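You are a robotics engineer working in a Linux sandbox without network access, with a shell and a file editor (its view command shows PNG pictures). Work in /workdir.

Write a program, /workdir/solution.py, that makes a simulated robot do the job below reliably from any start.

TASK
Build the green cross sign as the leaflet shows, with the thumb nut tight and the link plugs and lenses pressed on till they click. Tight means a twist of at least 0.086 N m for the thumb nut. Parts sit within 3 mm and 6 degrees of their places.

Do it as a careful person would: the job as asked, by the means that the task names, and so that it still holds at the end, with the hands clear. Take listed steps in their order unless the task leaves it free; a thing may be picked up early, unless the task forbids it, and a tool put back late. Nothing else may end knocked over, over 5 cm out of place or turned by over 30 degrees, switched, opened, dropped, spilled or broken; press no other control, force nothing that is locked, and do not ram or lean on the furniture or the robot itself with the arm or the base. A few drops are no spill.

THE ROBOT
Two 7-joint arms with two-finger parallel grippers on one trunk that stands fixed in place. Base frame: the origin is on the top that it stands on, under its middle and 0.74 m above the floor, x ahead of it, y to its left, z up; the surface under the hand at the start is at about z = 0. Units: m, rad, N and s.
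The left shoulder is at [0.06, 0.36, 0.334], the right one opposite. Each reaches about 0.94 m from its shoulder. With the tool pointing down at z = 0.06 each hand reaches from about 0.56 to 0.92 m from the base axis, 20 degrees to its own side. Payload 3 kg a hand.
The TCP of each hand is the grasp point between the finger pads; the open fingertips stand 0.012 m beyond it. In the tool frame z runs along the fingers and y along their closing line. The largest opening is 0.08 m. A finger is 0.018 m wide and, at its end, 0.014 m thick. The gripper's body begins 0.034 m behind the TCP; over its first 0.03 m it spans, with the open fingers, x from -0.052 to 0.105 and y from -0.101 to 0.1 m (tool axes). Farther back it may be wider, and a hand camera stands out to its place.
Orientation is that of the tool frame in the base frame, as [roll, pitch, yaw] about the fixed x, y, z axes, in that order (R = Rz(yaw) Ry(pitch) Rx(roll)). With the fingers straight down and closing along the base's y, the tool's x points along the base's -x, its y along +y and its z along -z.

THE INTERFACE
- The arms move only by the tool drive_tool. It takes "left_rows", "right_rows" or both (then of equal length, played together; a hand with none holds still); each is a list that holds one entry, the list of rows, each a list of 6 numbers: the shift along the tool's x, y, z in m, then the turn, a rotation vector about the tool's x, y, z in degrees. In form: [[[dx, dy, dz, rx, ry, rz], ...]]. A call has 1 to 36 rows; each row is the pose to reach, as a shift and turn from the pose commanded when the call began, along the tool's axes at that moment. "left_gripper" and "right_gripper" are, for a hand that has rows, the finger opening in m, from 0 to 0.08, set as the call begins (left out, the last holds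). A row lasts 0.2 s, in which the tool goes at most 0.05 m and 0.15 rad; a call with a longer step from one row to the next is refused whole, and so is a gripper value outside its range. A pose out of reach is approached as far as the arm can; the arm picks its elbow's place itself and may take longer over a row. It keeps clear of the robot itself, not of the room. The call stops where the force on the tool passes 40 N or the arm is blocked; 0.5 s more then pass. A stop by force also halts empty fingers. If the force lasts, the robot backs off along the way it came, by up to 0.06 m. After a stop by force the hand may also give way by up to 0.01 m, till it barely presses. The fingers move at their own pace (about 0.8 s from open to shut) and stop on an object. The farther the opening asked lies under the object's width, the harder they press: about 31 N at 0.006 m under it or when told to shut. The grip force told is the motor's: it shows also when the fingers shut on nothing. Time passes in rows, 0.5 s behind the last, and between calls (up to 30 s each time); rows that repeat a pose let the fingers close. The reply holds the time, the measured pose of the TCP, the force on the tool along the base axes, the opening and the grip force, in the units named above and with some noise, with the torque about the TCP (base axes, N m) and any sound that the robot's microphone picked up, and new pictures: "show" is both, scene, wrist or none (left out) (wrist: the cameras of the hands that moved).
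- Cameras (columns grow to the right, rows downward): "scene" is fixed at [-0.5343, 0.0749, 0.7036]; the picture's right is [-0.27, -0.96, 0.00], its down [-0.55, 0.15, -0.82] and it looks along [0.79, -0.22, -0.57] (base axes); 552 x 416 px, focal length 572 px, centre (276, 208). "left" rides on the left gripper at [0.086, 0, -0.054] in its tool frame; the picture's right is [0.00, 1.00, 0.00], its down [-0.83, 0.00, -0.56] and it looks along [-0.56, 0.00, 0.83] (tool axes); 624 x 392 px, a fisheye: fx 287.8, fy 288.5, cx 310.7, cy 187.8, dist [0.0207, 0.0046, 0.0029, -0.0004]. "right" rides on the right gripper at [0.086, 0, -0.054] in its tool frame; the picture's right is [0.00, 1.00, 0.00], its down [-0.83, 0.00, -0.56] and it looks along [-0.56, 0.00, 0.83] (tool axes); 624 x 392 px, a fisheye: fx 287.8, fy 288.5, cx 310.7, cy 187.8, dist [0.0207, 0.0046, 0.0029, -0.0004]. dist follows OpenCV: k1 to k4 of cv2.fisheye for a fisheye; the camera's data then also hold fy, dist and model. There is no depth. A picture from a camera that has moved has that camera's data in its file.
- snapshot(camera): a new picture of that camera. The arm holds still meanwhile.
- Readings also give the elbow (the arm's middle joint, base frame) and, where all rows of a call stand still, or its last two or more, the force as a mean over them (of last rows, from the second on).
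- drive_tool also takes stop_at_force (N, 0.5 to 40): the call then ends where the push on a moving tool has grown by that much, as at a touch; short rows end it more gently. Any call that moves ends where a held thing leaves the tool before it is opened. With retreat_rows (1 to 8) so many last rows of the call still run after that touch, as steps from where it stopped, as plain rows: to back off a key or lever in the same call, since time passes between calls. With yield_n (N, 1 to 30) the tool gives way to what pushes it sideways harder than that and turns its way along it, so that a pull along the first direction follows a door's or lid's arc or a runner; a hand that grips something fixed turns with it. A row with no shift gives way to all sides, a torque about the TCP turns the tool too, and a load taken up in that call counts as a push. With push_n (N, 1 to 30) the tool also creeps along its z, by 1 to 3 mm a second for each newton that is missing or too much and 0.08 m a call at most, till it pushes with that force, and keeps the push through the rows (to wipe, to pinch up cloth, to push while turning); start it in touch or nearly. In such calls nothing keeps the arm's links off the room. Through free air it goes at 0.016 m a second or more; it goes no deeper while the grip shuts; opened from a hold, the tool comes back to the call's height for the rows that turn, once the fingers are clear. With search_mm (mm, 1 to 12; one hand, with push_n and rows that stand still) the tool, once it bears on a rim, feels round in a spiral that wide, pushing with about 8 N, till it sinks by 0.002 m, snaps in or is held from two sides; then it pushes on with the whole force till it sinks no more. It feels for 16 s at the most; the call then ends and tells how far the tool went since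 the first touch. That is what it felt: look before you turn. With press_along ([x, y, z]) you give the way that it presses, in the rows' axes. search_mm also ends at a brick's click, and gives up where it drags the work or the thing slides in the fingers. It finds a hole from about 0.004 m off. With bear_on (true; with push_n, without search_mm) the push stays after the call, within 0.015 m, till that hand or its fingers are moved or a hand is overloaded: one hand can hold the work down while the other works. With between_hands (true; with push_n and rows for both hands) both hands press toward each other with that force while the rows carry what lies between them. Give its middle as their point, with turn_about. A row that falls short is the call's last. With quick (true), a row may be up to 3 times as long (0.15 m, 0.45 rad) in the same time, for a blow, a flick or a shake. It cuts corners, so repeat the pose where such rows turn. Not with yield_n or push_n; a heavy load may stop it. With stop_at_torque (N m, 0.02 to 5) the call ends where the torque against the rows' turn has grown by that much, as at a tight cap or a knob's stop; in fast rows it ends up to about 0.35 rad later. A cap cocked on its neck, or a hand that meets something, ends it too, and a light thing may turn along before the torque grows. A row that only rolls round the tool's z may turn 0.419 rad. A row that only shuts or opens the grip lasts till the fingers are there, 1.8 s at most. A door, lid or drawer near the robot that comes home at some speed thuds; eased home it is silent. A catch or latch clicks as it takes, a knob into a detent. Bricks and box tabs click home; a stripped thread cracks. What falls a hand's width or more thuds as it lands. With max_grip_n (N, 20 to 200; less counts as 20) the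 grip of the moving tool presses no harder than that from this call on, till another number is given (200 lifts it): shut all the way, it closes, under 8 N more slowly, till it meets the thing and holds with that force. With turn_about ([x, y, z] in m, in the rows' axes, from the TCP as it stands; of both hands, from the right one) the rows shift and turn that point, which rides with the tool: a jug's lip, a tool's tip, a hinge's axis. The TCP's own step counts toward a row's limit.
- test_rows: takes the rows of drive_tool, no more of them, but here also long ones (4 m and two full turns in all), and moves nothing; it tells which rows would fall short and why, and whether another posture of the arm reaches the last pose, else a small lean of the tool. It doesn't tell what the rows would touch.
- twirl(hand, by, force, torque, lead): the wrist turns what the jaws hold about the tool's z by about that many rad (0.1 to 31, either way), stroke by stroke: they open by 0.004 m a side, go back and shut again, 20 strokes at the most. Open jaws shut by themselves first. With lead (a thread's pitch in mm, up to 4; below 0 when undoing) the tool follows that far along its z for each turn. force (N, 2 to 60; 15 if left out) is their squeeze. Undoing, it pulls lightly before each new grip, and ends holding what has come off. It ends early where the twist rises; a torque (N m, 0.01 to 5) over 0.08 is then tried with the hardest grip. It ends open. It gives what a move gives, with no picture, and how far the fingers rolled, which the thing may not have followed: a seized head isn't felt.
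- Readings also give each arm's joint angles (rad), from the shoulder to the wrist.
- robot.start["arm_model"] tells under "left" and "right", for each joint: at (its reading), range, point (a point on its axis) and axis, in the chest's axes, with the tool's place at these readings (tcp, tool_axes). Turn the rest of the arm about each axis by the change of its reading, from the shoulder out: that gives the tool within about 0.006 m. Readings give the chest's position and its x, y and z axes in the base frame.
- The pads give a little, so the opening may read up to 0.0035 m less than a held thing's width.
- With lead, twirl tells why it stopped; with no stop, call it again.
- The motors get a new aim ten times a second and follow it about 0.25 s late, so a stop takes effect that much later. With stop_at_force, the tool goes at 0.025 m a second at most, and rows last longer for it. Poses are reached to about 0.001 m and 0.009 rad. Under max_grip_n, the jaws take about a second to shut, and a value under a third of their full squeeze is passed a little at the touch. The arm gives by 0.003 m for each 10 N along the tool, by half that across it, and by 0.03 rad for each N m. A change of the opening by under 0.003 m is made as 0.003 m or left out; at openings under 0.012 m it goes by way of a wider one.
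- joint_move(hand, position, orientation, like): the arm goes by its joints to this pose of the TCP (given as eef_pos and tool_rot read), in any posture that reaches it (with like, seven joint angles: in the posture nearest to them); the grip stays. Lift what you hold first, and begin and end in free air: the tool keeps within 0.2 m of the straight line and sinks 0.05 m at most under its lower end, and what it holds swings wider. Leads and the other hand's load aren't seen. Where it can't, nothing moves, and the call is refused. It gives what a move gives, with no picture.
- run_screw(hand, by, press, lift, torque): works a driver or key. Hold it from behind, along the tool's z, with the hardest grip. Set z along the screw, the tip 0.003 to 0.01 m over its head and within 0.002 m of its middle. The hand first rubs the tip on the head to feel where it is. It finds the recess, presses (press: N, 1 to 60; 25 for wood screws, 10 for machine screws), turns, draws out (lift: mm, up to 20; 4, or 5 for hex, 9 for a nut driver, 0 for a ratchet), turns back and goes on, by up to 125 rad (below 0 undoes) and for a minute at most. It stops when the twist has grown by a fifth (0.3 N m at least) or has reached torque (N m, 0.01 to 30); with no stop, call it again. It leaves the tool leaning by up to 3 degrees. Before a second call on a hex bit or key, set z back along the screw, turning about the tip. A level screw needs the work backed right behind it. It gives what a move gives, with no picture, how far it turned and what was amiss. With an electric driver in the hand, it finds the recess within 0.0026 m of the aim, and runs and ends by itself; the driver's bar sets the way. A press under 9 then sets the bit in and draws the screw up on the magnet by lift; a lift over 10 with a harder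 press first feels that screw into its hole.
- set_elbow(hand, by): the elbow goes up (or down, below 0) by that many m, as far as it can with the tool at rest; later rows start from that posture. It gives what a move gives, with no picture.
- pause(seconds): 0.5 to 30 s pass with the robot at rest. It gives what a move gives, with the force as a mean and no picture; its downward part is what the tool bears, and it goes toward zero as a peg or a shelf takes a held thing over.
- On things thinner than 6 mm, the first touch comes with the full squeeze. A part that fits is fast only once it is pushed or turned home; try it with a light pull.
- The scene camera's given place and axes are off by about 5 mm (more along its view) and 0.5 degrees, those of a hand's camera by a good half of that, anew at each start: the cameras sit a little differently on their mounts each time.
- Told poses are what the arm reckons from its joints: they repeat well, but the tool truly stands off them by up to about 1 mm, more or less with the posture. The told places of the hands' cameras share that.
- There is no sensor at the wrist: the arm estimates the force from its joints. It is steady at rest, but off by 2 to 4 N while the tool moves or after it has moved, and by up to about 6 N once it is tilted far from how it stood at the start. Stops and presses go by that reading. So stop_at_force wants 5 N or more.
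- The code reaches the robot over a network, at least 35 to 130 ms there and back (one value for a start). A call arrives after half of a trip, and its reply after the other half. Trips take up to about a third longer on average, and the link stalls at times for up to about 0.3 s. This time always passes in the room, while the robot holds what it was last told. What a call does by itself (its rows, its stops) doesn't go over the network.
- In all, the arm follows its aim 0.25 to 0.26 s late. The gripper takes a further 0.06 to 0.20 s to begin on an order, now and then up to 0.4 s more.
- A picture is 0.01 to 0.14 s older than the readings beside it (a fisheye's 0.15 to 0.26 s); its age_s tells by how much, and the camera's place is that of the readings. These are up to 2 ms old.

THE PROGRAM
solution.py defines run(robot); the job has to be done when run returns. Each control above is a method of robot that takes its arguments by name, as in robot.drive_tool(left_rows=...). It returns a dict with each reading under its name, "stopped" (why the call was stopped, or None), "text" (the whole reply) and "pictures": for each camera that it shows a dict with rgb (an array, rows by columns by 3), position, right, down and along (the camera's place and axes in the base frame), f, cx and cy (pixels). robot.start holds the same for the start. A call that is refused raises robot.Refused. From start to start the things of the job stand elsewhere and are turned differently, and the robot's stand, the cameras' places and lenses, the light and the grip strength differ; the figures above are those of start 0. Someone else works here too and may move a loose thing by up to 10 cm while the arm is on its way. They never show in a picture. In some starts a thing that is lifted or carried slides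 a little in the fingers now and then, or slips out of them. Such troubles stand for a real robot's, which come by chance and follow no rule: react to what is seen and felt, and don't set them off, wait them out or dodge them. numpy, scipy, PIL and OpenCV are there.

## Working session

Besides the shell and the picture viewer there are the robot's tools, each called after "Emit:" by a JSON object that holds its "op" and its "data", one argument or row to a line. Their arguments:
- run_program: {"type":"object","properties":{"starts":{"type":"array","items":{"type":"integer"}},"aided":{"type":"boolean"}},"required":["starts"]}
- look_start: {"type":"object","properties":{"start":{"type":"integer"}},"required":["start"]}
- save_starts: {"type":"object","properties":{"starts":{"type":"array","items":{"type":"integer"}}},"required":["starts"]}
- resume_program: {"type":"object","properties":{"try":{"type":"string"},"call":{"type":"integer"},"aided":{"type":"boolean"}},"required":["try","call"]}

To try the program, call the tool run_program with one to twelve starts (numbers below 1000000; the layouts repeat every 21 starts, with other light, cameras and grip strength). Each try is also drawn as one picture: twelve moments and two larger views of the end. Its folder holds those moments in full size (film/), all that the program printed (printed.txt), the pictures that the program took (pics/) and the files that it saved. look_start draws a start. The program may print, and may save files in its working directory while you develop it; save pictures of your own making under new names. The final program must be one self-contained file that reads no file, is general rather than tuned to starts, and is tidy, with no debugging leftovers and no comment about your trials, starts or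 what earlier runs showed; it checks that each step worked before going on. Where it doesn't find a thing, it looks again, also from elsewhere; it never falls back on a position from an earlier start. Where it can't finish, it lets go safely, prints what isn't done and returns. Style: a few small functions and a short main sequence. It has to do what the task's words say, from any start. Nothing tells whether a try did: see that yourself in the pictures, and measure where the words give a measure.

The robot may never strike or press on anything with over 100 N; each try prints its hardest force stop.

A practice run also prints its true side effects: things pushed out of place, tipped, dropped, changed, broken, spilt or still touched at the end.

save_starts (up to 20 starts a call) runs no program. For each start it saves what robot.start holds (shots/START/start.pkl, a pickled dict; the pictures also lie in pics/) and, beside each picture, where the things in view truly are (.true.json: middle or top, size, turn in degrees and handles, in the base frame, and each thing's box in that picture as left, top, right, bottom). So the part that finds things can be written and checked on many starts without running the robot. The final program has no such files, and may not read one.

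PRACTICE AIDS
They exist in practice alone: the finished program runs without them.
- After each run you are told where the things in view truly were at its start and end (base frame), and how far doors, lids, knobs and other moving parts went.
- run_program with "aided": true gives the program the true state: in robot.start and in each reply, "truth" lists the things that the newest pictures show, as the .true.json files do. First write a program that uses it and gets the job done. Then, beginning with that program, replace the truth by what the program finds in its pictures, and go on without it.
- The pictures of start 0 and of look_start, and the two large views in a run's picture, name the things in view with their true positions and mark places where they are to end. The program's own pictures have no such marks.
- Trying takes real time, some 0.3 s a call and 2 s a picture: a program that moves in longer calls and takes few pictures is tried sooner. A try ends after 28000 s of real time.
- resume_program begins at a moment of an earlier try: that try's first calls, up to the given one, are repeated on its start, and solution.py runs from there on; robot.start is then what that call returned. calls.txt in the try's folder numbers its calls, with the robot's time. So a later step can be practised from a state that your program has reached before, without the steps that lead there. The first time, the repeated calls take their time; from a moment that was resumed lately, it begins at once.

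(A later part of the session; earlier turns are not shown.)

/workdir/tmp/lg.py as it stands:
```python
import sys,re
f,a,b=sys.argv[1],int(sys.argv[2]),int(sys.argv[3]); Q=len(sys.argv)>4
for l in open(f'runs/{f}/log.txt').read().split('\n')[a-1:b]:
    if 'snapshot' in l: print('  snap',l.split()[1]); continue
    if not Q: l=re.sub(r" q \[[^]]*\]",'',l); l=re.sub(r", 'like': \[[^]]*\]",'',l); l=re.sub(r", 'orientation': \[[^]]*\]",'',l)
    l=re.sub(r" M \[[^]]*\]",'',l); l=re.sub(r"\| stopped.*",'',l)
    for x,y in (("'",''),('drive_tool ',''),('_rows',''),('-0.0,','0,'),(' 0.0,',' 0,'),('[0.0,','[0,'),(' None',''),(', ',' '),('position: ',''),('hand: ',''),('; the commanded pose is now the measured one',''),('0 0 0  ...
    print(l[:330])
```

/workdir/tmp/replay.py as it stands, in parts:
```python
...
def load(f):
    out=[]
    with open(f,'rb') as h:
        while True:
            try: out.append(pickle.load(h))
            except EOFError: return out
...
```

View /workdir/runs/045_start160/film.png

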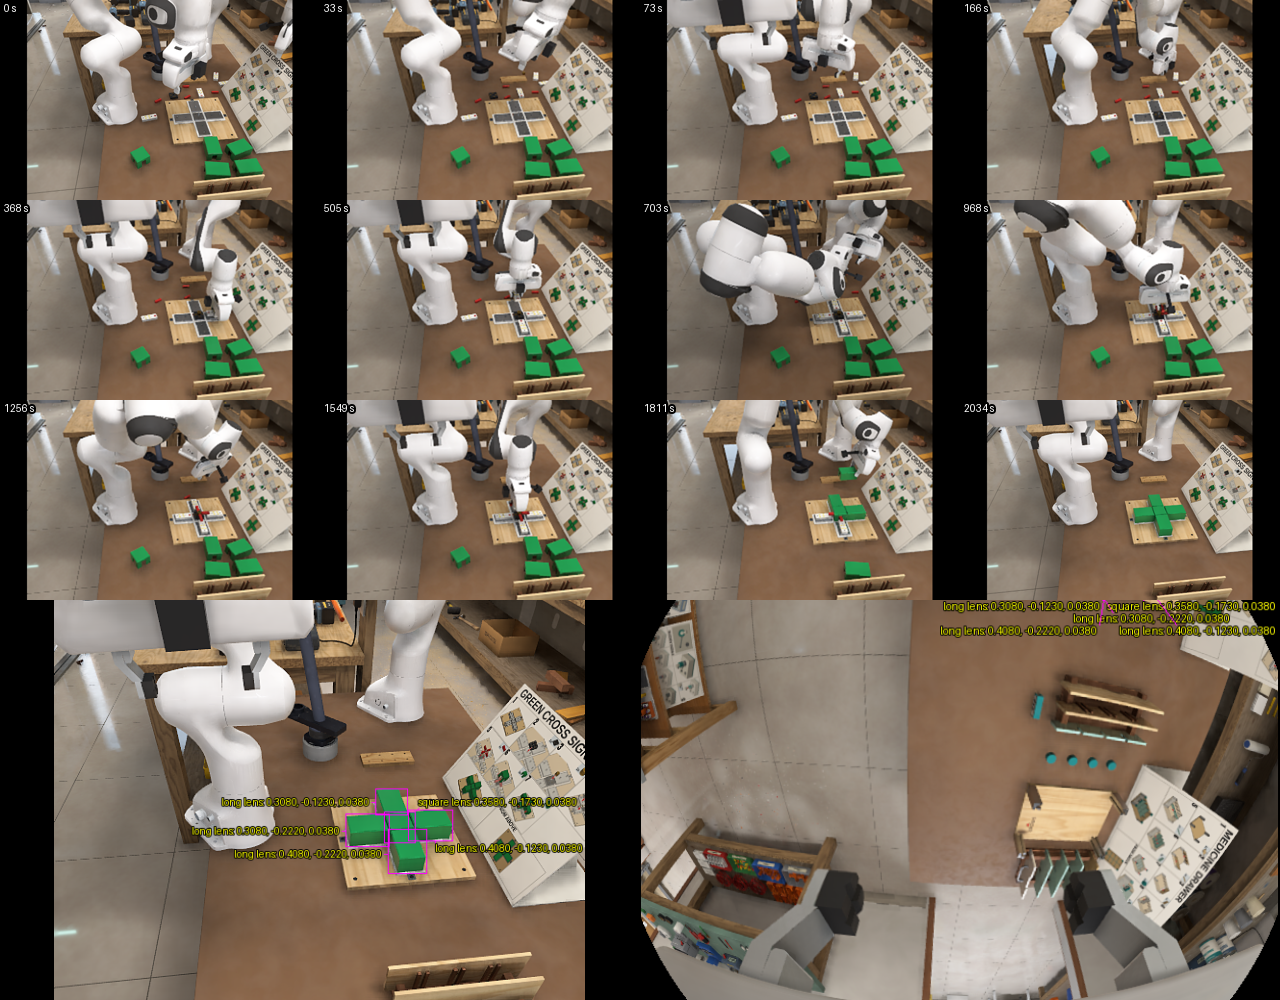

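```bash
cd /workdir && sed -n 1690,1800p solution.py; OMP_NUM_THREADS=1 python3 tmp/lg.py 044_start140 520 590 | cut -c1-260 | head -120
```

```text
            yield
        finally:
            if not near(arm.aim, start, 5 * MM, 3 * DEG):
                retreat(way)
    except (Setback, cell.robot.Refused):
        cell.failures.append((arm, way.path[-1]))
        raise


def descend(cell, way, part, place, grip):
    """Aims the way anew, at the part at this place in this grip, and goes down it; tells how far it stays short."""
    arm = way.arm
    aimed = Planner(cell, part, way.lenience + MM).reach(arm, place @ inv(grip), way.opening, place)
    if not aimed or not near(aimed.path[-1], way.path[-1], 0.03, 25 * DEG):
        raise Setback(f"the {part.kind.name} cannot be handled as was planned")
    way.path = aimed.path
    if arm.ease_to(way.path[1], 5 * MM) > 3 * MM:
        raise Setback(f"something is in the way of the {arm.side} hand")
    return arm.ease_to(way.path[2], 2 * MM if arm.part else 4 * MM)


def shut_on(arm, part):
    grip, width = pinched(part.kind, inv(arm.pose) @ part.pose)
    arm.set_fingers(0)
    if not part.kind.size[abs(grip[1, :3]).argmax()] - 5 * MM < arm.width < width + 3 * MM:
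        raise Mishap(f"the fingers did not shut on the {part.kind.name}", part.kind, part.place)
    arm.part, arm.grip = part, grip


def let_go(cell, arm, opening):
    arm.part.pose, arm.part.seen_from, arm.part.tumbled = arm.pose @ arm.grip, AFAR, True
    cell.bench.parts.append(arm.part)
    arm.release(opening)


def pick_up(cell, way):
    """Takes the part that the way leads to; a nut that is on the stud already is tightened there."""
    arm, grip = way.arm, inv(way.path[-1]) @ way.part.pose
    cell.make_way_for(arm)
    with visit(cell, way):
        part = find_again(cell, arm, way.part)
        short = descend(cell, way, part, part.pose, grip)
        if part.kind is NUT and norm((part.pose - cell.bench.base)[:2, 3]) < 4 * MM:
            tighten(arm, part, cell.bench.free_seats(part)[0])
            if part.fitted:
                return
        cell.bench.parts.remove(part)
        if short > 2 * MM + way.lenience:
            raise Mishap(f"the fingers met something on their way to the {part.kind.name}", part.kind, part.place)
        shut_on(arm, part)
    check_grip(cell, arm)


def put_down(cell, way):
    arm, part, place = way.arm, way.arm.part, way.path[-1] @ way.arm.grip
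    cell.make_way_for(arm)
    with visit(cell, way):
        check_grip(cell, arm)
        descend(cell, way, part, place, arm.grip)
        let_go(cell, arm, way.opening)
        part.pose, part.tumbled = cell.bench.settled(part.kind, place), part.kind.flips_left(place) > 0
    del cell.failures[:1]
    if part.misfits:
        cell.bench.parts.remove(part)
        raise Mishap(f"the {part.kind.name} did not sit in the hand as it seemed to", part.kind, part.place)


def drag(cell, way, pull):
    arm = way.arm
    cell.make_way_for(arm)
    with visit(cell, way):
        if arm.ease_to(shift(z=-8 * MM) @ way.path[-1], 2 * MM, force=6) < 0.015:
            arm.drive(line(arm.aim, pull @ arm.aim, 3 * MM), push_n=6)


def hand_over(cell, giving, taking):
    giver, taker = giving.arm, taking.arm
    part, grip = giver.part, inv(taking.path[-1]) @ giving.path[-1] @ giver.grip
    cell.make_way_for(giver)
    with visit(cell, giving):
        giver.move(giving.path[-1])
        with visit(cell, taking):
            check_grip(cell, giver)
            part.pose = fit([look(cell, taker)], part.kind, giver.pose @ giver.grip, (0.4,) * 6)
            taker.move(part.pose @ inv(grip) @ shift(z=-0.025), 0.015)
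            if taker.ease_to(part.pose @ inv(grip), 4 * MM) > 2 * MM:
                raise Setback("the hands met each other")
            shut_on(taker, part)
            giver.release(giver.width + 0.01)
            giver.move(giving.path[0], 0.015)


def tighten(arm, nut, seat):
    """Turns the nut down the stud till it is tight in its seat. One that binds early is undone again."""
    travel = nut.place[2] - seat[2, 3]
    for _ in range(6):
        pose = squared(arm.aim, (0, 0, 1))
        pose[:3, 3] = *nut.place[:2], seat[2, 3] + max(travel, 0) + 8 * MM
        arm.move(pose)
        turns, stopped = arm.twirl(4, NUT_PITCH, force=15, torque=NUT_TWIST)
        travel -= turns * NUT_PITCH
        if stopped:
            break
    if stopped and travel < 3 * MM:
        nut.fix_in(seat)
    elif stopped:
        arm.twirl(-4.9, NUT_PITCH, force=40, torque=NUT_TWIST)


def press_home(arm, part, seat):
    """Unless the part has clicked already, presses on it with the shut fingertips, here and there, till it does."""
# 453 850.6 {left: [-0.0001 0.0001 -0.0259 0 0 0 2]} -> [0.3379 -0.1524 0.0732] F [-0.1 -0.9 2.2] w 0.0182 0.2  
# 454 851.8 {left: [-0.0003 -0.0003 -0.03 0 0 0 3]} -> [0.3376 -0.1521 0.1035] F [-0.1 1.8 0.6] w 0.0182 0.2  
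# 455 859.7 {left: [still 1] left_gripper: 0.024} -> [0.3378 -0.1521 0.1032] F [-0.1 1.8 0.5] w 0.0243 0.1  cpu7.0
# 456 863.2 joint_move {left [0.396 -0.086 0.282]} -> [0.3961 -0.0861 0.2817] F [-0.2 -0.2 0.6] w 0.0243 0.1  cpu0.2
# 457 864.8 joint_move {left [0.303 -0.008 0.071]} -> [0.3032 -0.0078 0.0706] F [1.8 -1.3 2.3] w 0.0243 0.0  
# 458 865.6 {left: [still 1]} -> [0.3035 -0.008 0.0709] F [1.8 -1.4 2.2] w 0.0243 0.0  
  snap 459
>> seen link plug [-0.3 0 0.6 0 0.4 -0.0] 0.7062 65.2
# 460 867.9 {left: [-0.0003 0.0006 0.0299 0.1371 0.0011 -0.3751 6] stop_at_force: 7} -> [0.3058 0.0015 0.0431] F [-0.1 1.9 1.4] w 0.0243 0.1  cpu0.4
# 461 870.2 {left: [-0.0092 0 0.0254 0 0 0 7] stop_at_force: 7} -> [0.3055 0.0024 0.0183] F [0.1 1.2 3.3] w 0.024 0.1 stopped in row 7 (left hand): the force on the tool changed by as much as was asked; the commanded pose now lies on the rows line as far along
# 462 871.2 {left: [0.0084 0 -0.0231 0 0 0 2]} -> [0.3059 0.0024 0.0428] F [0.5 1.3 -0.7] w 0.0243 0.0  
# 463 872.4 {left: [-0.0006 0.0002 -0.0302 0 0 0 3]} -> [0.304 -0.009 0.0713] F [0.4 1.3 0.9] w 0.0243 0.1  
>> SETBACK the fingers met something on their way to the link plug
# 464 875.3 joint_move {left [0.266 -0.006 0.17]} -> [0.2667 -0.0058 0.1702] F [2.5 2.0 -1.0] w 0.0243 0.1  cpu0.2
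# 465 876.1 {left: [still 1]} -> [0.2668 -0.0058 0.1701] F [2.5 2.0 -1.1] w 0.0243 0.1  
  snap 466
# 467 881.0 joint_move {left [0.287 -0.111 0.301]} -> [0.2867 -0.1109 0.301] F [0.6 -0.1 -0.3] w 0.0243 0.1  cpu0.3
# 468 882.8 joint_move {left [0.321 -0.066 0.204]} -> [0.3206 -0.0657 0.2036] F [-0.3 -2.2 2.5] w 0.0243 0.0  
# 469 884.5 joint_move {left [0.309 -0.049 0.17]} -> [0.3087 -0.0488 0.1697] F [0.1 0.4 1.0] w 0.0243 0.0  
# 470 885.3 {left: [still 1]} -> [0.3084 -0.0485 0.1696] F [1.2 0.7 -0.1] w 0.0243 0.1  
  snap 471
# 472 887.1 joint_move {left [0.385 -0.106 0.255]} -> [0.3854 -0.1058 0.2544] F [0.2 -0.2 0.0] w 0.0243 0.0  cpu0.3
# 473 888.6 joint_move {left [0.356 -0.06 0.184]} -> [0.356 -0.0608 0.184] F [1.3 0.2 2.0] w 0.0243 0.1  
# 474 890.1 joint_move {left [0.351 -0.006 0.17]} -> [0.3514 -0.0061 0.17] F [0.5 -0.4 1.3] w 0.0243 0.2  
# 475 890.9 {left: [still 1]} -> [0.3515 -0.0062 0.17] F [0.5 -0.3 1.2] w 0.0243 0.1  
  snap 476
# 477 894.1 joint_move {left [0.309 0.036 0.17]} -> [0.3087 0.0364 0.1703] F [2.2 -0.2 1.2] w 0.0243 0.0  cpu0.2
# 478 894.9 {left: [still 1]} -> [0.3087 0.0363 0.1703] F [2.1 -0.3 1.3] w 0.0243 0.1  
  snap 479
>> found link plug [0.3091 -0.0067 0.0045] [0.0008 -0.9998 0.0189] 0.763 20.7366 True
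# 480 912.1 joint_move {left [0.477 0.167 0.367]} -> [0.4773 0.1676 0.3665] F [1.1 0.5 -2.1] w 0.0243 0.1  cpu15.5
# 481 913.8 joint_move {left [0.45 0.37 0.58]} -> [0.4499 0.3703 0.5805] F [0.4 1.7 -2.0] w 0.0243 0.0  
# 482 914.8 {right: [still 1] right_gripper: 0.024} -> [0.3595 -0.6299 0.55] F [0.9 -0.7 -0.8] w 0.024 0.2  
# 483 916.6 joint_move {right [0.502 -0.503 0.443]} -> [0.5025 -0.5025 0.4422] F [0 1.1 0.7] w 0.024 0.1  cpu0.2
# 484 918.9 joint_move {right [0.553 -0.298 0.322]} -> [0.5534 -0.2995 0.3213] F [-0.2 0.7 1.6] w 0.024 0.0  
# 485 920.9 joint_move {right [0.48 -0.093 0.195]} -> [0.48 -0.0929 0.1947] F [0.5 0.4 1.1] w 0.024 0.0  
# 486 922.5 joint_move {right [0.31 0.033 0.071]} -> [0.3109 0.0327 0.071] F [-0.4 -0.9 -0.6] w 0.024 0.1  
# 487 924.0 {right: [still 1]} -> [0.3104 0.0341 0.071] F [-0.5 -0.4 -1.0] w 0.024 0.0  
  snap 488
>> seen link plug [0.3 0 -0.3 0 1.5 -0.0] 0.7188 20.7366
# 489 927.5 {right: [0.0002 0 0.0551 -0.7735 0.0287 1.2342 12] stop_at_force: 7} -> [0.3063 0.0045 0.0242] F [-1.4 0 -1.5] w 0.024 0.0  cpu0.4
# 490 928.7 {right: [-0.0032 0.0001 0.0051 0 0 0 2] stop_at_force: 7} -> [0.3065 0.005 0.0208] F [-0.7 -0.3 -1.6] w 0.024 0.1 stopped in row 2 (right hand): the force on the tool changed by as much as was asked; the commanded pose now lies on the rows line as 
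# 491 929.5 {right: [0.0019 -0.0001 -0.003 0 0 0 1]} -> [0.3064 0.0048 0.0241] F [-1.1 -0.6 -2.3] w 0.024 0.1  
# 492 930.9 {right: [0.0008 -0.0001 -0.0547 0 0 0 4]} -> [0.3105 0.0324 0.0718] F [0.7 0.2 -1.6] w 0.024 0.1  
>> SETBACK the fingers met something on their way to the link plug
# 493 933.5 joint_move {right [0.266 -0.007 0.17]} -> [0.266 -0.0072 0.1703] F [-0.7 -0.4 -1.1] w 0.024 0.0  cpu0.2
# 494 934.3 {right: [still 1]} -> [0.266 -0.0072 0.1703] F [-0.7 -0.4 -0.8] w 0.024 0.0  
  snap 495
# 496 937.7 joint_move {right [0.309 -0.049 0.17]} -> [0.3084 -0.0498 0.1697] F [-0.1 -0.7 -1.7] w 0.024 0.0  cpu0.2
# 497 938.5 {right: [still 1]} -> [0.3083 -0.0498 0.1697] F [-0.1 -0.7 -1.7] w 0.024 0.1  
  snap 498
# 499 941.7 joint_move {right [0.351 -0.007 0.17]} -> [0.3508 -0.0072 0.1699] F [-0.2 0.3 -1.0] w 0.024 0.0  cpu0.2
# 500 942.5 {right: [still 1]} -> [0.3508 -0.0072 0.17] F [-0.1 0.3 -1.1] w 0.024 0.0  
  snap 501
# 502 945.1 joint_move {right [0.391 0.075 0.269]} -> [0.3915 0.0747 0.269] F [-0.4 0.5 -1.4] w 0.024 0.0  cpu0.3
# 503 946.4 joint_move {right [0.353 0.042 0.178]} -> [0.3526 0.0416 0.1777] F [0.4 0.6 -0.3] w 0.024 0.1  
# 504 947.7 joint_move {right [0.309 0.036 0.17]} -> [0.3086 0.0355 0.1701] F [1.9 0.1 -1.2] w 0.024 0.0  
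# 505 948.5 {right: [still 1]} -> [0.3086 0.0355 0.1701] F [2.1 -0.1 -1.1] w 0.024 0.0  
  snap 506
>> found link plug [0.3092 -0.0062 0.006] [0 -1.0 0.0] 0.7694 29.447 True
# 507 961.7 {right: [still 1] right_gripper: 0.033} -> [0.3086 0.0355 0.1701] F [2.0 -0.2 -1.0] w 0.033 0.0  cpu12.2
# 508 964.3 joint_move {right [0.406 -0.098 0.141]} -> [0.4052 -0.0988 0.1408] F [-1.3 1.3 0.0] w 0.033 0.1  cpu0.3
# 509 966.5 joint_move {right [0.472 -0.2 0.237]} -> [0.4725 -0.1996 0.2376] F [1.8 0.9 -2.3] w 0.033 0.0  
# 510 968.4 joint_move {right [0.272 -0.071 0.13]} -> [0.2714 -0.0715 0.13] F [1.5 0.5 -0.7] w 0.033 0.1  
# 511 970.2 joint_move {right [0.097 -0.076 0.057]} -> [0.0972 -0.0758 0.057] F [-0.4 0.2 0.4] w 0.033 0.0  
# 512 971.0 {right: [still 1]} -> [0.0975 -0.0755 0.0572] F [-0.5 0.3 0.3] w 0.033 0.0  
  snap 513
>> SETBACK the link plug is not where it was
# 514 973.3 joint_move {right [0.289 -0.063 0.155]} -> [0.2888 -0.0636 0.1559] F [-0.4 -0.7 0.5] w 0.033 0.1  cpu0.6
# 515 975.0 joint_move {right [0.453 -0.203 0.275]} -> [0.4525 -0.2032 0.2752] F [2.5 -1.6 -1.0] w 0.033 0.0  
# 516 976.6 joint_move {right [0.487 -0.432 0.408]} -> [0.4866 -0.4331 0.4074] F [-2.1 0.4 0.0] w 0.033 0.1  
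```

```bash
cd /workdir && cat > tmp/p160.py <<'E'
import glob,json,numpy as np
T={l.split()[0]:l.split()[1] for l in open('runs/045_start160/calls.txt') if l.strip()}
for f in sorted(glob.glob('runs/045_start160/pics/*.json'),key=lambda f:int(f.split('/')[-1].split('_')[0])):
    j=json.load(open(f)); n=int(f.split('/')[-1].split('_')[0])
    if 380<n<960 and 'fy' in j: print(f.split('/')[-1][:-5],T.get(str(n)),np.round(j['position'],3),np.round(j['along'],2))
E
python3 tmp/p160.py | head -170
```

```text
391_right 794.6 [ 0.439 -0.09   0.157] [-0.39 -0.4  -0.83]
409_left 820.9 [ 0.258 -0.002  0.125] [ 0.43  0.35 -0.83]
416_left 826.7 [ 0.258 -0.002  0.125] [ 0.43  0.35 -0.83]
420_left 832.1 [ 0.297 -0.358  0.136] [ 0.4   0.4  -0.82]
436_right 863.2 [ 0.438 -0.376  0.104] [-0.58  0.57 -0.59]
443_right 875.4 [ 0.439 -0.379  0.104] [-0.58  0.57 -0.59]
457_right 900.2 [ 0.3   -0.144  0.14 ] [-0.    1.   -0.02]
459_left 901.0 [0.214 0.051 0.238] [ 0.56 -0.68 -0.47]
474_left 930.7 [ 0.398 -0.212  0.158] [-0.4   0.4  -0.83]
493_left 952.1 [ 0.158 -0.097  0.125] [-0.15 -0.54 -0.83]
500_left 962.7 [ 0.156 -0.096  0.125] [-0.14 -0.55 -0.83]
504_left 968.7 [ 0.295 -0.118  0.138] [ 0.39  0.39 -0.83]
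508_left 979.2 [ 0.305 -0.238  0.13 ] [-0.45  0.44 -0.78]
518_left 995.1 [ 0.312 -0.095  0.105] [-0.57 -0.58 -0.58]
525_left 1009.0 [ 0.311 -0.093  0.105] [-0.59 -0.56 -0.58]
536_left 1024.0 [0.3   0.044 0.14 ] [-0. -1. -0.]
538_right 1031.9 [ 0.388 -0.15   0.237] [-0.56  0.68 -0.46]
552_right 1056.0 [ 0.441 -0.256  0.157] [-0.39  0.4  -0.83]
576_left 1099.9 [0.253 0.01  0.125] [-0.13 -0.55 -0.83]
584_left 1114.0 [ 0.106 -0.073  0.225] [ 0.56  0.   -0.83]
588_left 1118.7 [ 0.233 -0.201  0.225] [ 0.    0.56 -0.83]
591_left 1127.1 [ 0.361 -0.074  0.224] [-0.56  0.   -0.83]
594_left 1132.0 [0.234 0.055 0.224] [-0.   -0.56 -0.83]
598_left 1138.3 [ 0.312 -0.109  0.125] [-0.51  0.24 -0.83]
606_left 1151.0 [ 0.107 -0.073  0.225] [ 0.56  0.   -0.83]
611_left 1158.9 [ 0.234 -0.2    0.225] [-0.    0.56 -0.83]
614_left 1162.2 [ 0.363 -0.073  0.224] [-0.56 -0.   -0.83]
617_left 1166.3 [0.235 0.055 0.224] [ 0.   -0.56 -0.83]
621_left 1172.8 [ 0.157 -0.038  0.126] [ 0.51 -0.23 -0.83]
628_left 1185.3 [ 0.106 -0.073  0.225] [ 0.56 -0.   -0.83]
632_left 1194.3 [ 0.234 -0.201  0.224] [ 0.    0.56 -0.83]
635_left 1198.4 [ 0.362 -0.073  0.225] [-0.56 -0.   -0.83]
638_left 1205.0 [0.234 0.054 0.224] [ 0.   -0.57 -0.82]
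651_right 1224.6 [ 0.344 -0.099  0.095] [-0.79  0.19 -0.59]
662_right 1247.0 [ 0.366 -0.073  0.224] [-0.56  0.   -0.83]
665_right 1251.0 [0.235 0.056 0.223] [ 0.   -0.56 -0.83]
675_left 1264.2 [ 0.108 -0.074  0.225] [ 0.56  0.   -0.83]
679_left 1269.4 [ 0.236 -0.2    0.225] [ 0.    0.56 -0.83]
684_left 1279.5 [ 0.342 -0.1    0.097] [-0.79  0.19 -0.58]
692_left 1292.4 [ 0.107 -0.072  0.225] [ 0.56 -0.   -0.83]
696_left 1299.3 [ 0.236 -0.2    0.225] [-0.    0.56 -0.83]
699_left 1304.2 [ 0.363 -0.072  0.225] [-0.56 -0.   -0.83]
702_left 1312.0 [0.236 0.056 0.225] [-0.   -0.57 -0.82]
714_right 1328.7 [ 0.344 -0.1    0.095] [-0.79  0.2  -0.59]
727_right 1357.3 [ 0.366 -0.073  0.223] [-0.56 -0.   -0.83]
730_right 1363.0 [0.236 0.056 0.224] [-0.   -0.56 -0.83]
740_left 1380.8 [ 0.108 -0.073  0.225] [ 0.56  0.   -0.83]
744_left 1385.5 [ 0.235 -0.201  0.225] [ 0.    0.56 -0.83]
748_left 1391.7 [ 0.341 -0.1    0.096] [-0.79  0.19 -0.58]
756_left 1402.0 [ 0.107 -0.073  0.225] [ 0.56  0.   -0.83]
760_left 1407.9 [ 0.235 -0.201  0.224] [ 0.    0.56 -0.83]
764_left 1413.2 [ 0.363 -0.073  0.224] [-0.57  0.   -0.82]
767_left 1416.4 [0.236 0.055 0.225] [ 0.   -0.57 -0.82]
772_left 1425.3 [ 0.216 -0.156  0.126] [ 0.12  0.55 -0.83]
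782_left 1447.7 [ 0.107 -0.073  0.225] [ 0.56  0.   -0.83]
786_left 1454.9 [ 0.235 -0.201  0.224] [-0.    0.56 -0.83]
789_left 1460.8 [ 0.363 -0.073  0.225] [-0.56 -0.   -0.83]
792_left 1463.9 [0.235 0.055 0.224] [ 0.   -0.57 -0.82]
808_right 1489.5 [ 0.315 -0.11   0.125] [-0.51  0.23 -0.83]
818_right 1504.3 [ 0.365 -0.073  0.224] [-0.56 -0.   -0.83]
821_right 1509.6 [0.235 0.057 0.224] [ 0.   -0.56 -0.83]
831_left 1526.8 [ 0.107 -0.073  0.225] [ 0.56 -0.   -0.83]
835_left 1528.4 [ 0.236 -0.201  0.225] [-0.    0.57 -0.82]
845_right 1541.8 [ 0.155 -0.037  0.124] [ 0.51 -0.24 -0.83]
853_right 1561.8 [ 0.154 -0.037  0.124] [ 0.51 -0.23 -0.83]
857_right 1569.4 [ 0.408 -0.118  0.141] [-0.31  0.43 -0.85]
868_right 1592.1 [0.278 0.031 0.103] [ 0.57 -0.57 -0.58]
875_right 1602.2 [0.278 0.031 0.103] [ 0.57 -0.57 -0.58]
888_right 1626.5 [ 0.3   -0.144  0.138] [-0.01  1.   -0.01]
890_left 1630.7 [0.215 0.05  0.238] [ 0.57 -0.68 -0.47]
906_left 1652.6 [ 0.398 -0.132  0.159] [-0.39 -0.4  -0.83]
922_right 1685.0 [ 0.41  -0.535  0.151] [-0.77  0.25 -0.58]
929_right 1695.6 [ 0.409 -0.535  0.15 ] [-0.77  0.25 -0.58]
935_right 1706.0 [0.126 0.059 0.152] [ 0.57 -0.57 -0.58]
953_left 1744.4 [0.266 0.039 0.185] [-0.39 -0.4  -0.83]
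```

```bash
cd /workdir && cat > tmp/m160.py <<'E'
import cv2,numpy as np
N=['576_left','584_left','588_left','598_left','621_left','651_right','772_left','808_right','845_right']
T=[]
for n in N:
    im=cv2.imread(f'runs/045_start160/pics/{n}.png')[20:340,92:532].copy(); cv2.putText(im,n,(4,18),0,.6,(255,255,0),2); T.append(im)
cv2.imwrite('tmp/b.png',np.vstack([np.hstack(T[i:i+3]) for i in range(0,9,3)]))
E
python3 tmp/m160.py; ls src; wc -l src/*; grep -n "^class \|^def \|^    def " solution.py
```

```text
a_geom.py
b_arm.py
c_things.py
d_vision.py
dev.py
e_bench.py
f_cell.py
g_plan.py
h_skills.py
   148 src/a_geom.py
   229 src/b_arm.py
   189 src/c_things.py
   244 src/d_vision.py
    46 src/dev.py
   265 src/e_bench.py
   159 src/f_cell.py
   277 src/g_plan.py
   465 src/h_skills.py
  2022 total
30:class Setback(Exception):
34:class Mishap(Setback):
37:    def __init__(self, message, kind, place):
44:def shift(x=0.0, y=0.0, z=0.0):
50:def turn(axes, angles):
56:def even_turns(count):
61:def to_pose(step):
68:def step_between(a, b):
74:def near(a, b, distance, angle):
79:def centred(pose):
84:def squared(pose, direction):
91:def line(a, b, stride):
98:def apply(pose, points):
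102:def norm(vectors):
106:def unit(vectors):
110:def ramp(values, low, high):
115:def as_balls(points, radius=0.0):
119:def rod(a, b, radius):
125:def moved(pose, balls):
130:def gap_to_balls(balls, others):
136:def outside_by(beyond):
141:def gap_to_box(balls, box):
170:def hand_balls(opening):
175:class Linkage:
178:    def __init__(self, model, chest):
185:    def capsules(self):
209:    def links(self, postures):
220:    def tool_poses(self, postures):
223:    def balls(self, postures, hand):
228:    def jacobian(self, postures):
236:    def solve(self, pose, postures):
250:    def posture_next_to(self, posture, pose):
253:    def seed(self, pose, swing=0.0, roll=0.0, spin=-0.8):
258:    def courses(self, poses):
277:class Arm(Linkage):
280:    def __init__(self, robot, side):
288:    def hand(self):
293:    def is_at(self, pose):
296:    def read(self, reply):
303:    def check_load(self, reply):
309:    def rows(self, poses):
313:    def drive(self, poses, **options):
320:    def set_fingers(self, opening):
323:    def release(self, opening):
327:    def move(self, pose, stride=0.02):
335:    def ease_to(self, pose, stride, force=7):
343:    def press_down(self, force):
346:    def twirl(self, turns, pitch, force, torque):
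353:    def joint_move(self, pose, posture):
365:    def swing(self, start, goal):
386:def solid(size, centre=(0, 0, 0)):
391:def rounded(size, radius):
397:def disc(diameter, x, y, *heights):
403:def fourfold(tint, points):
407:def driver_face(z):
412:def lens_body(length):
418:class Kind:
434:    def tint(self):
439:    def top_tint(self):
444:    def body(self):
450:    def balls(self):
456:    def twins(self):
461:    def ways_to_lie(self):
470:    def height(self, pose):
473:    def resting(self, way):
477:    def flips_left(self, pose):
483:class Part:
501:    def place(self):
505:    def credit(self):
509:    def doubtful(self):
514:    def box(self):
518:    def boxes(self):
522:    def fix_in(self, seat):
525:    def with_lead(self, lead):
529:    def turned_like(self, model):
534:    def lies_at(self, pose):
575:def tints(rgb):
599:def sample(image, pixels, how=cv2.INTER_LINEAR):
604:class View:
607:    def __init__(self, arm, picture, balls):
618:    def pose(self):
622:    def eye(self):
625:    def sight_past(self, balls):
638:    def about_in_view(self, pixels):
641:    def remoteness(self, pose):
645:    def pixels(self, rays):
651:    def project(self, points):
654:    def shade(self, tint, pixels=None):
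658:    def sees(self, points, boxes=()):
669:def outline(view, corners):
682:def edge_offsets(view, tint, pixels, outward, reach):
696:def edges(view, kind, pose, reach, boxes=()):
714:def agreement(view, kind, pose, boxes=()):
721:def shortfall(view, to_camera, found):
727:def best_change(misses, so_far, spread, scale):
738:def fit(views, kind, pose, spread, boxes=(), axes=SAME[:3, :3], reaches=(8, 4, 2)):
754:def calibrate(arms, views, base):
773:def ground_grid(centre, half, pitch):
778:def ground_map(views, tint, grid, heights):
789:def stencil(inside, around, yaw, pitch):
799:def footprints(grid, ground, inside, around, degrees, least):
822:def find_fixture(views, kind, known, lift, feet):
829:def likeliest(guesses, count=None):
833:class Bench:
836:    def __init__(self):
840:    def boxes(self, but=None):
843:    def loose(self, kind):
846:    def wanted(self, kind):
850:    def lacks(self, kind):
853:    def free_seats(self, newcomer):
861:    def gaps(self, balls, but=None):
870:    def floor(self, points):
882:    def settled(self, kind, pose):
886:    def find_fixtures(self, views):
908:    def fixture_boxes(self):
925:    def lying(self, view, kind, foot):
943:    def spot(self, view, kind):
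959:    def notice(self, view):
973:    def review(self, view, part):
980:    def admit(self, newcomers):
990:    def unexplained(self, view, kind):
1002:    def blobs(self, views, kind, centre, half):
1017:    def traces(self, views, kind, centre, half):
1029:class Inquiry:
1032:    def __init__(self, bench, views, kind, place):
1038:    def guess(self, looks, start, spread, reaches):
1046:    def flat_guesses(self):
1053:    def seated_guesses(self):
1057:    def leaning_guesses(self, others):
1064:    def part(self):
1084:def shortest_path(lengths):
1092:class Cell:
1095:    def __init__(self, robot):
1102:    def other(self, arm):
1105:    def failures_at(self, arm, tool):
1108:    def gap_to_drums(self, balls):
1113:    def unknown_height(self):
1118:    def hiding_balls(self, arm):
1123:    def slack(self, arm, postures, hand, other_posture=None, hand_margin=None):
1150:    def posture_for(self, arm, poses, hand, other_posture=None, hand_margin=None):
1167:    def waypoints(self, arm, ends, count):
1180:    def route(self, arm, goal, count, caution):
1211:    def travel(self, arm, pose, posture=None):
1226:    def parked(self, arm):
1229:    def park(self, arm):
1233:    def make_way_for(self, arm):
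1246:class Way:
1260:def cheapest(options, good_enough=1.0):
1270:def followed_by(way, onward, extra):
1275:def pinched(kind, grip):
1283:def manners(tilts, rolls=(0,), skews=(0,), ends=(0,), sweeps=(0,)):
1306:def grasps(kind, pose, choice):
1329:def remembered(method):
1331:    def recall(planner, *facts):
1339:class Planner:
1342:    def __init__(self, cell, part, lenience):
1346:    def width(self, grip):
1349:    def hand_gaps(self, poses, hand, place):
1360:    def approach(self, tool, opening, place):
1380:    def reach(self, arm, tool, opening, place):
1392:    def fitting(self, arm, grip):
1400:    def handovers(self, giver, grip):
1411:    def meetings(self, giver, giving, beside, opening, onward):
1430:    def finishing(self, arm, grip):
1433:    def leads_on(self, stage):
1439:    def stages(self):
1449:    def lyings(self, grip, flips):
1464:    def laying(self, arm, grip, flips):
1477:    def picking(self, place, choice, then, *aims):
1488:    def taking(self, place):
1493:    def freeing(self, place):
1497:    def dragging(self, place):
1521:def look(cell, arm):
1527:def look_from(cell, arm, poses):
1536:def overview(cell, height, swivel):
1543:def circle(cell, place):
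1557:def survey(cell):
1577:def track_down(cell, kind, centre, overviews=None):
1593:def search(cell, kind, attempt):
1605:def find_again(cell, arm, part):
1621:def square_on(kind, grip):
1625:def squeezings(kind, grip):
1634:def seen_grips(view, part, tool, grip):
1653:def check_grip(cell, arm):
1660:def sits_right(cell, arm, part, seat):
1671:def retreat(way):
1682:def visit(cell, way):
1699:def descend(cell, way, part, place, grip):
1711:def shut_on(arm, part):
1719:def let_go(cell, arm, opening):
1725:def pick_up(cell, way):
1743:def put_down(cell, way):
1757:def drag(cell, way, pull):
1765:def hand_over(cell, giving, taking):
1782:def tighten(arm, nut, seat):
1799:def press_home(arm, part, seat):
1817:def feed_in(cell, way, place):
1831:def insert(cell, way):
1854:def candidates(bench, kind):
1862:def neighbours(bench, parts, distance):
1870:def fetch(cell, kind, attempt):
1895:def lay_aside(cell, arm):
1907:def carry_on(cell, arm, kind):
1919:def fit_one(cell, kind):
1944:def withdraw(cell):
1953:def run(robot):
```

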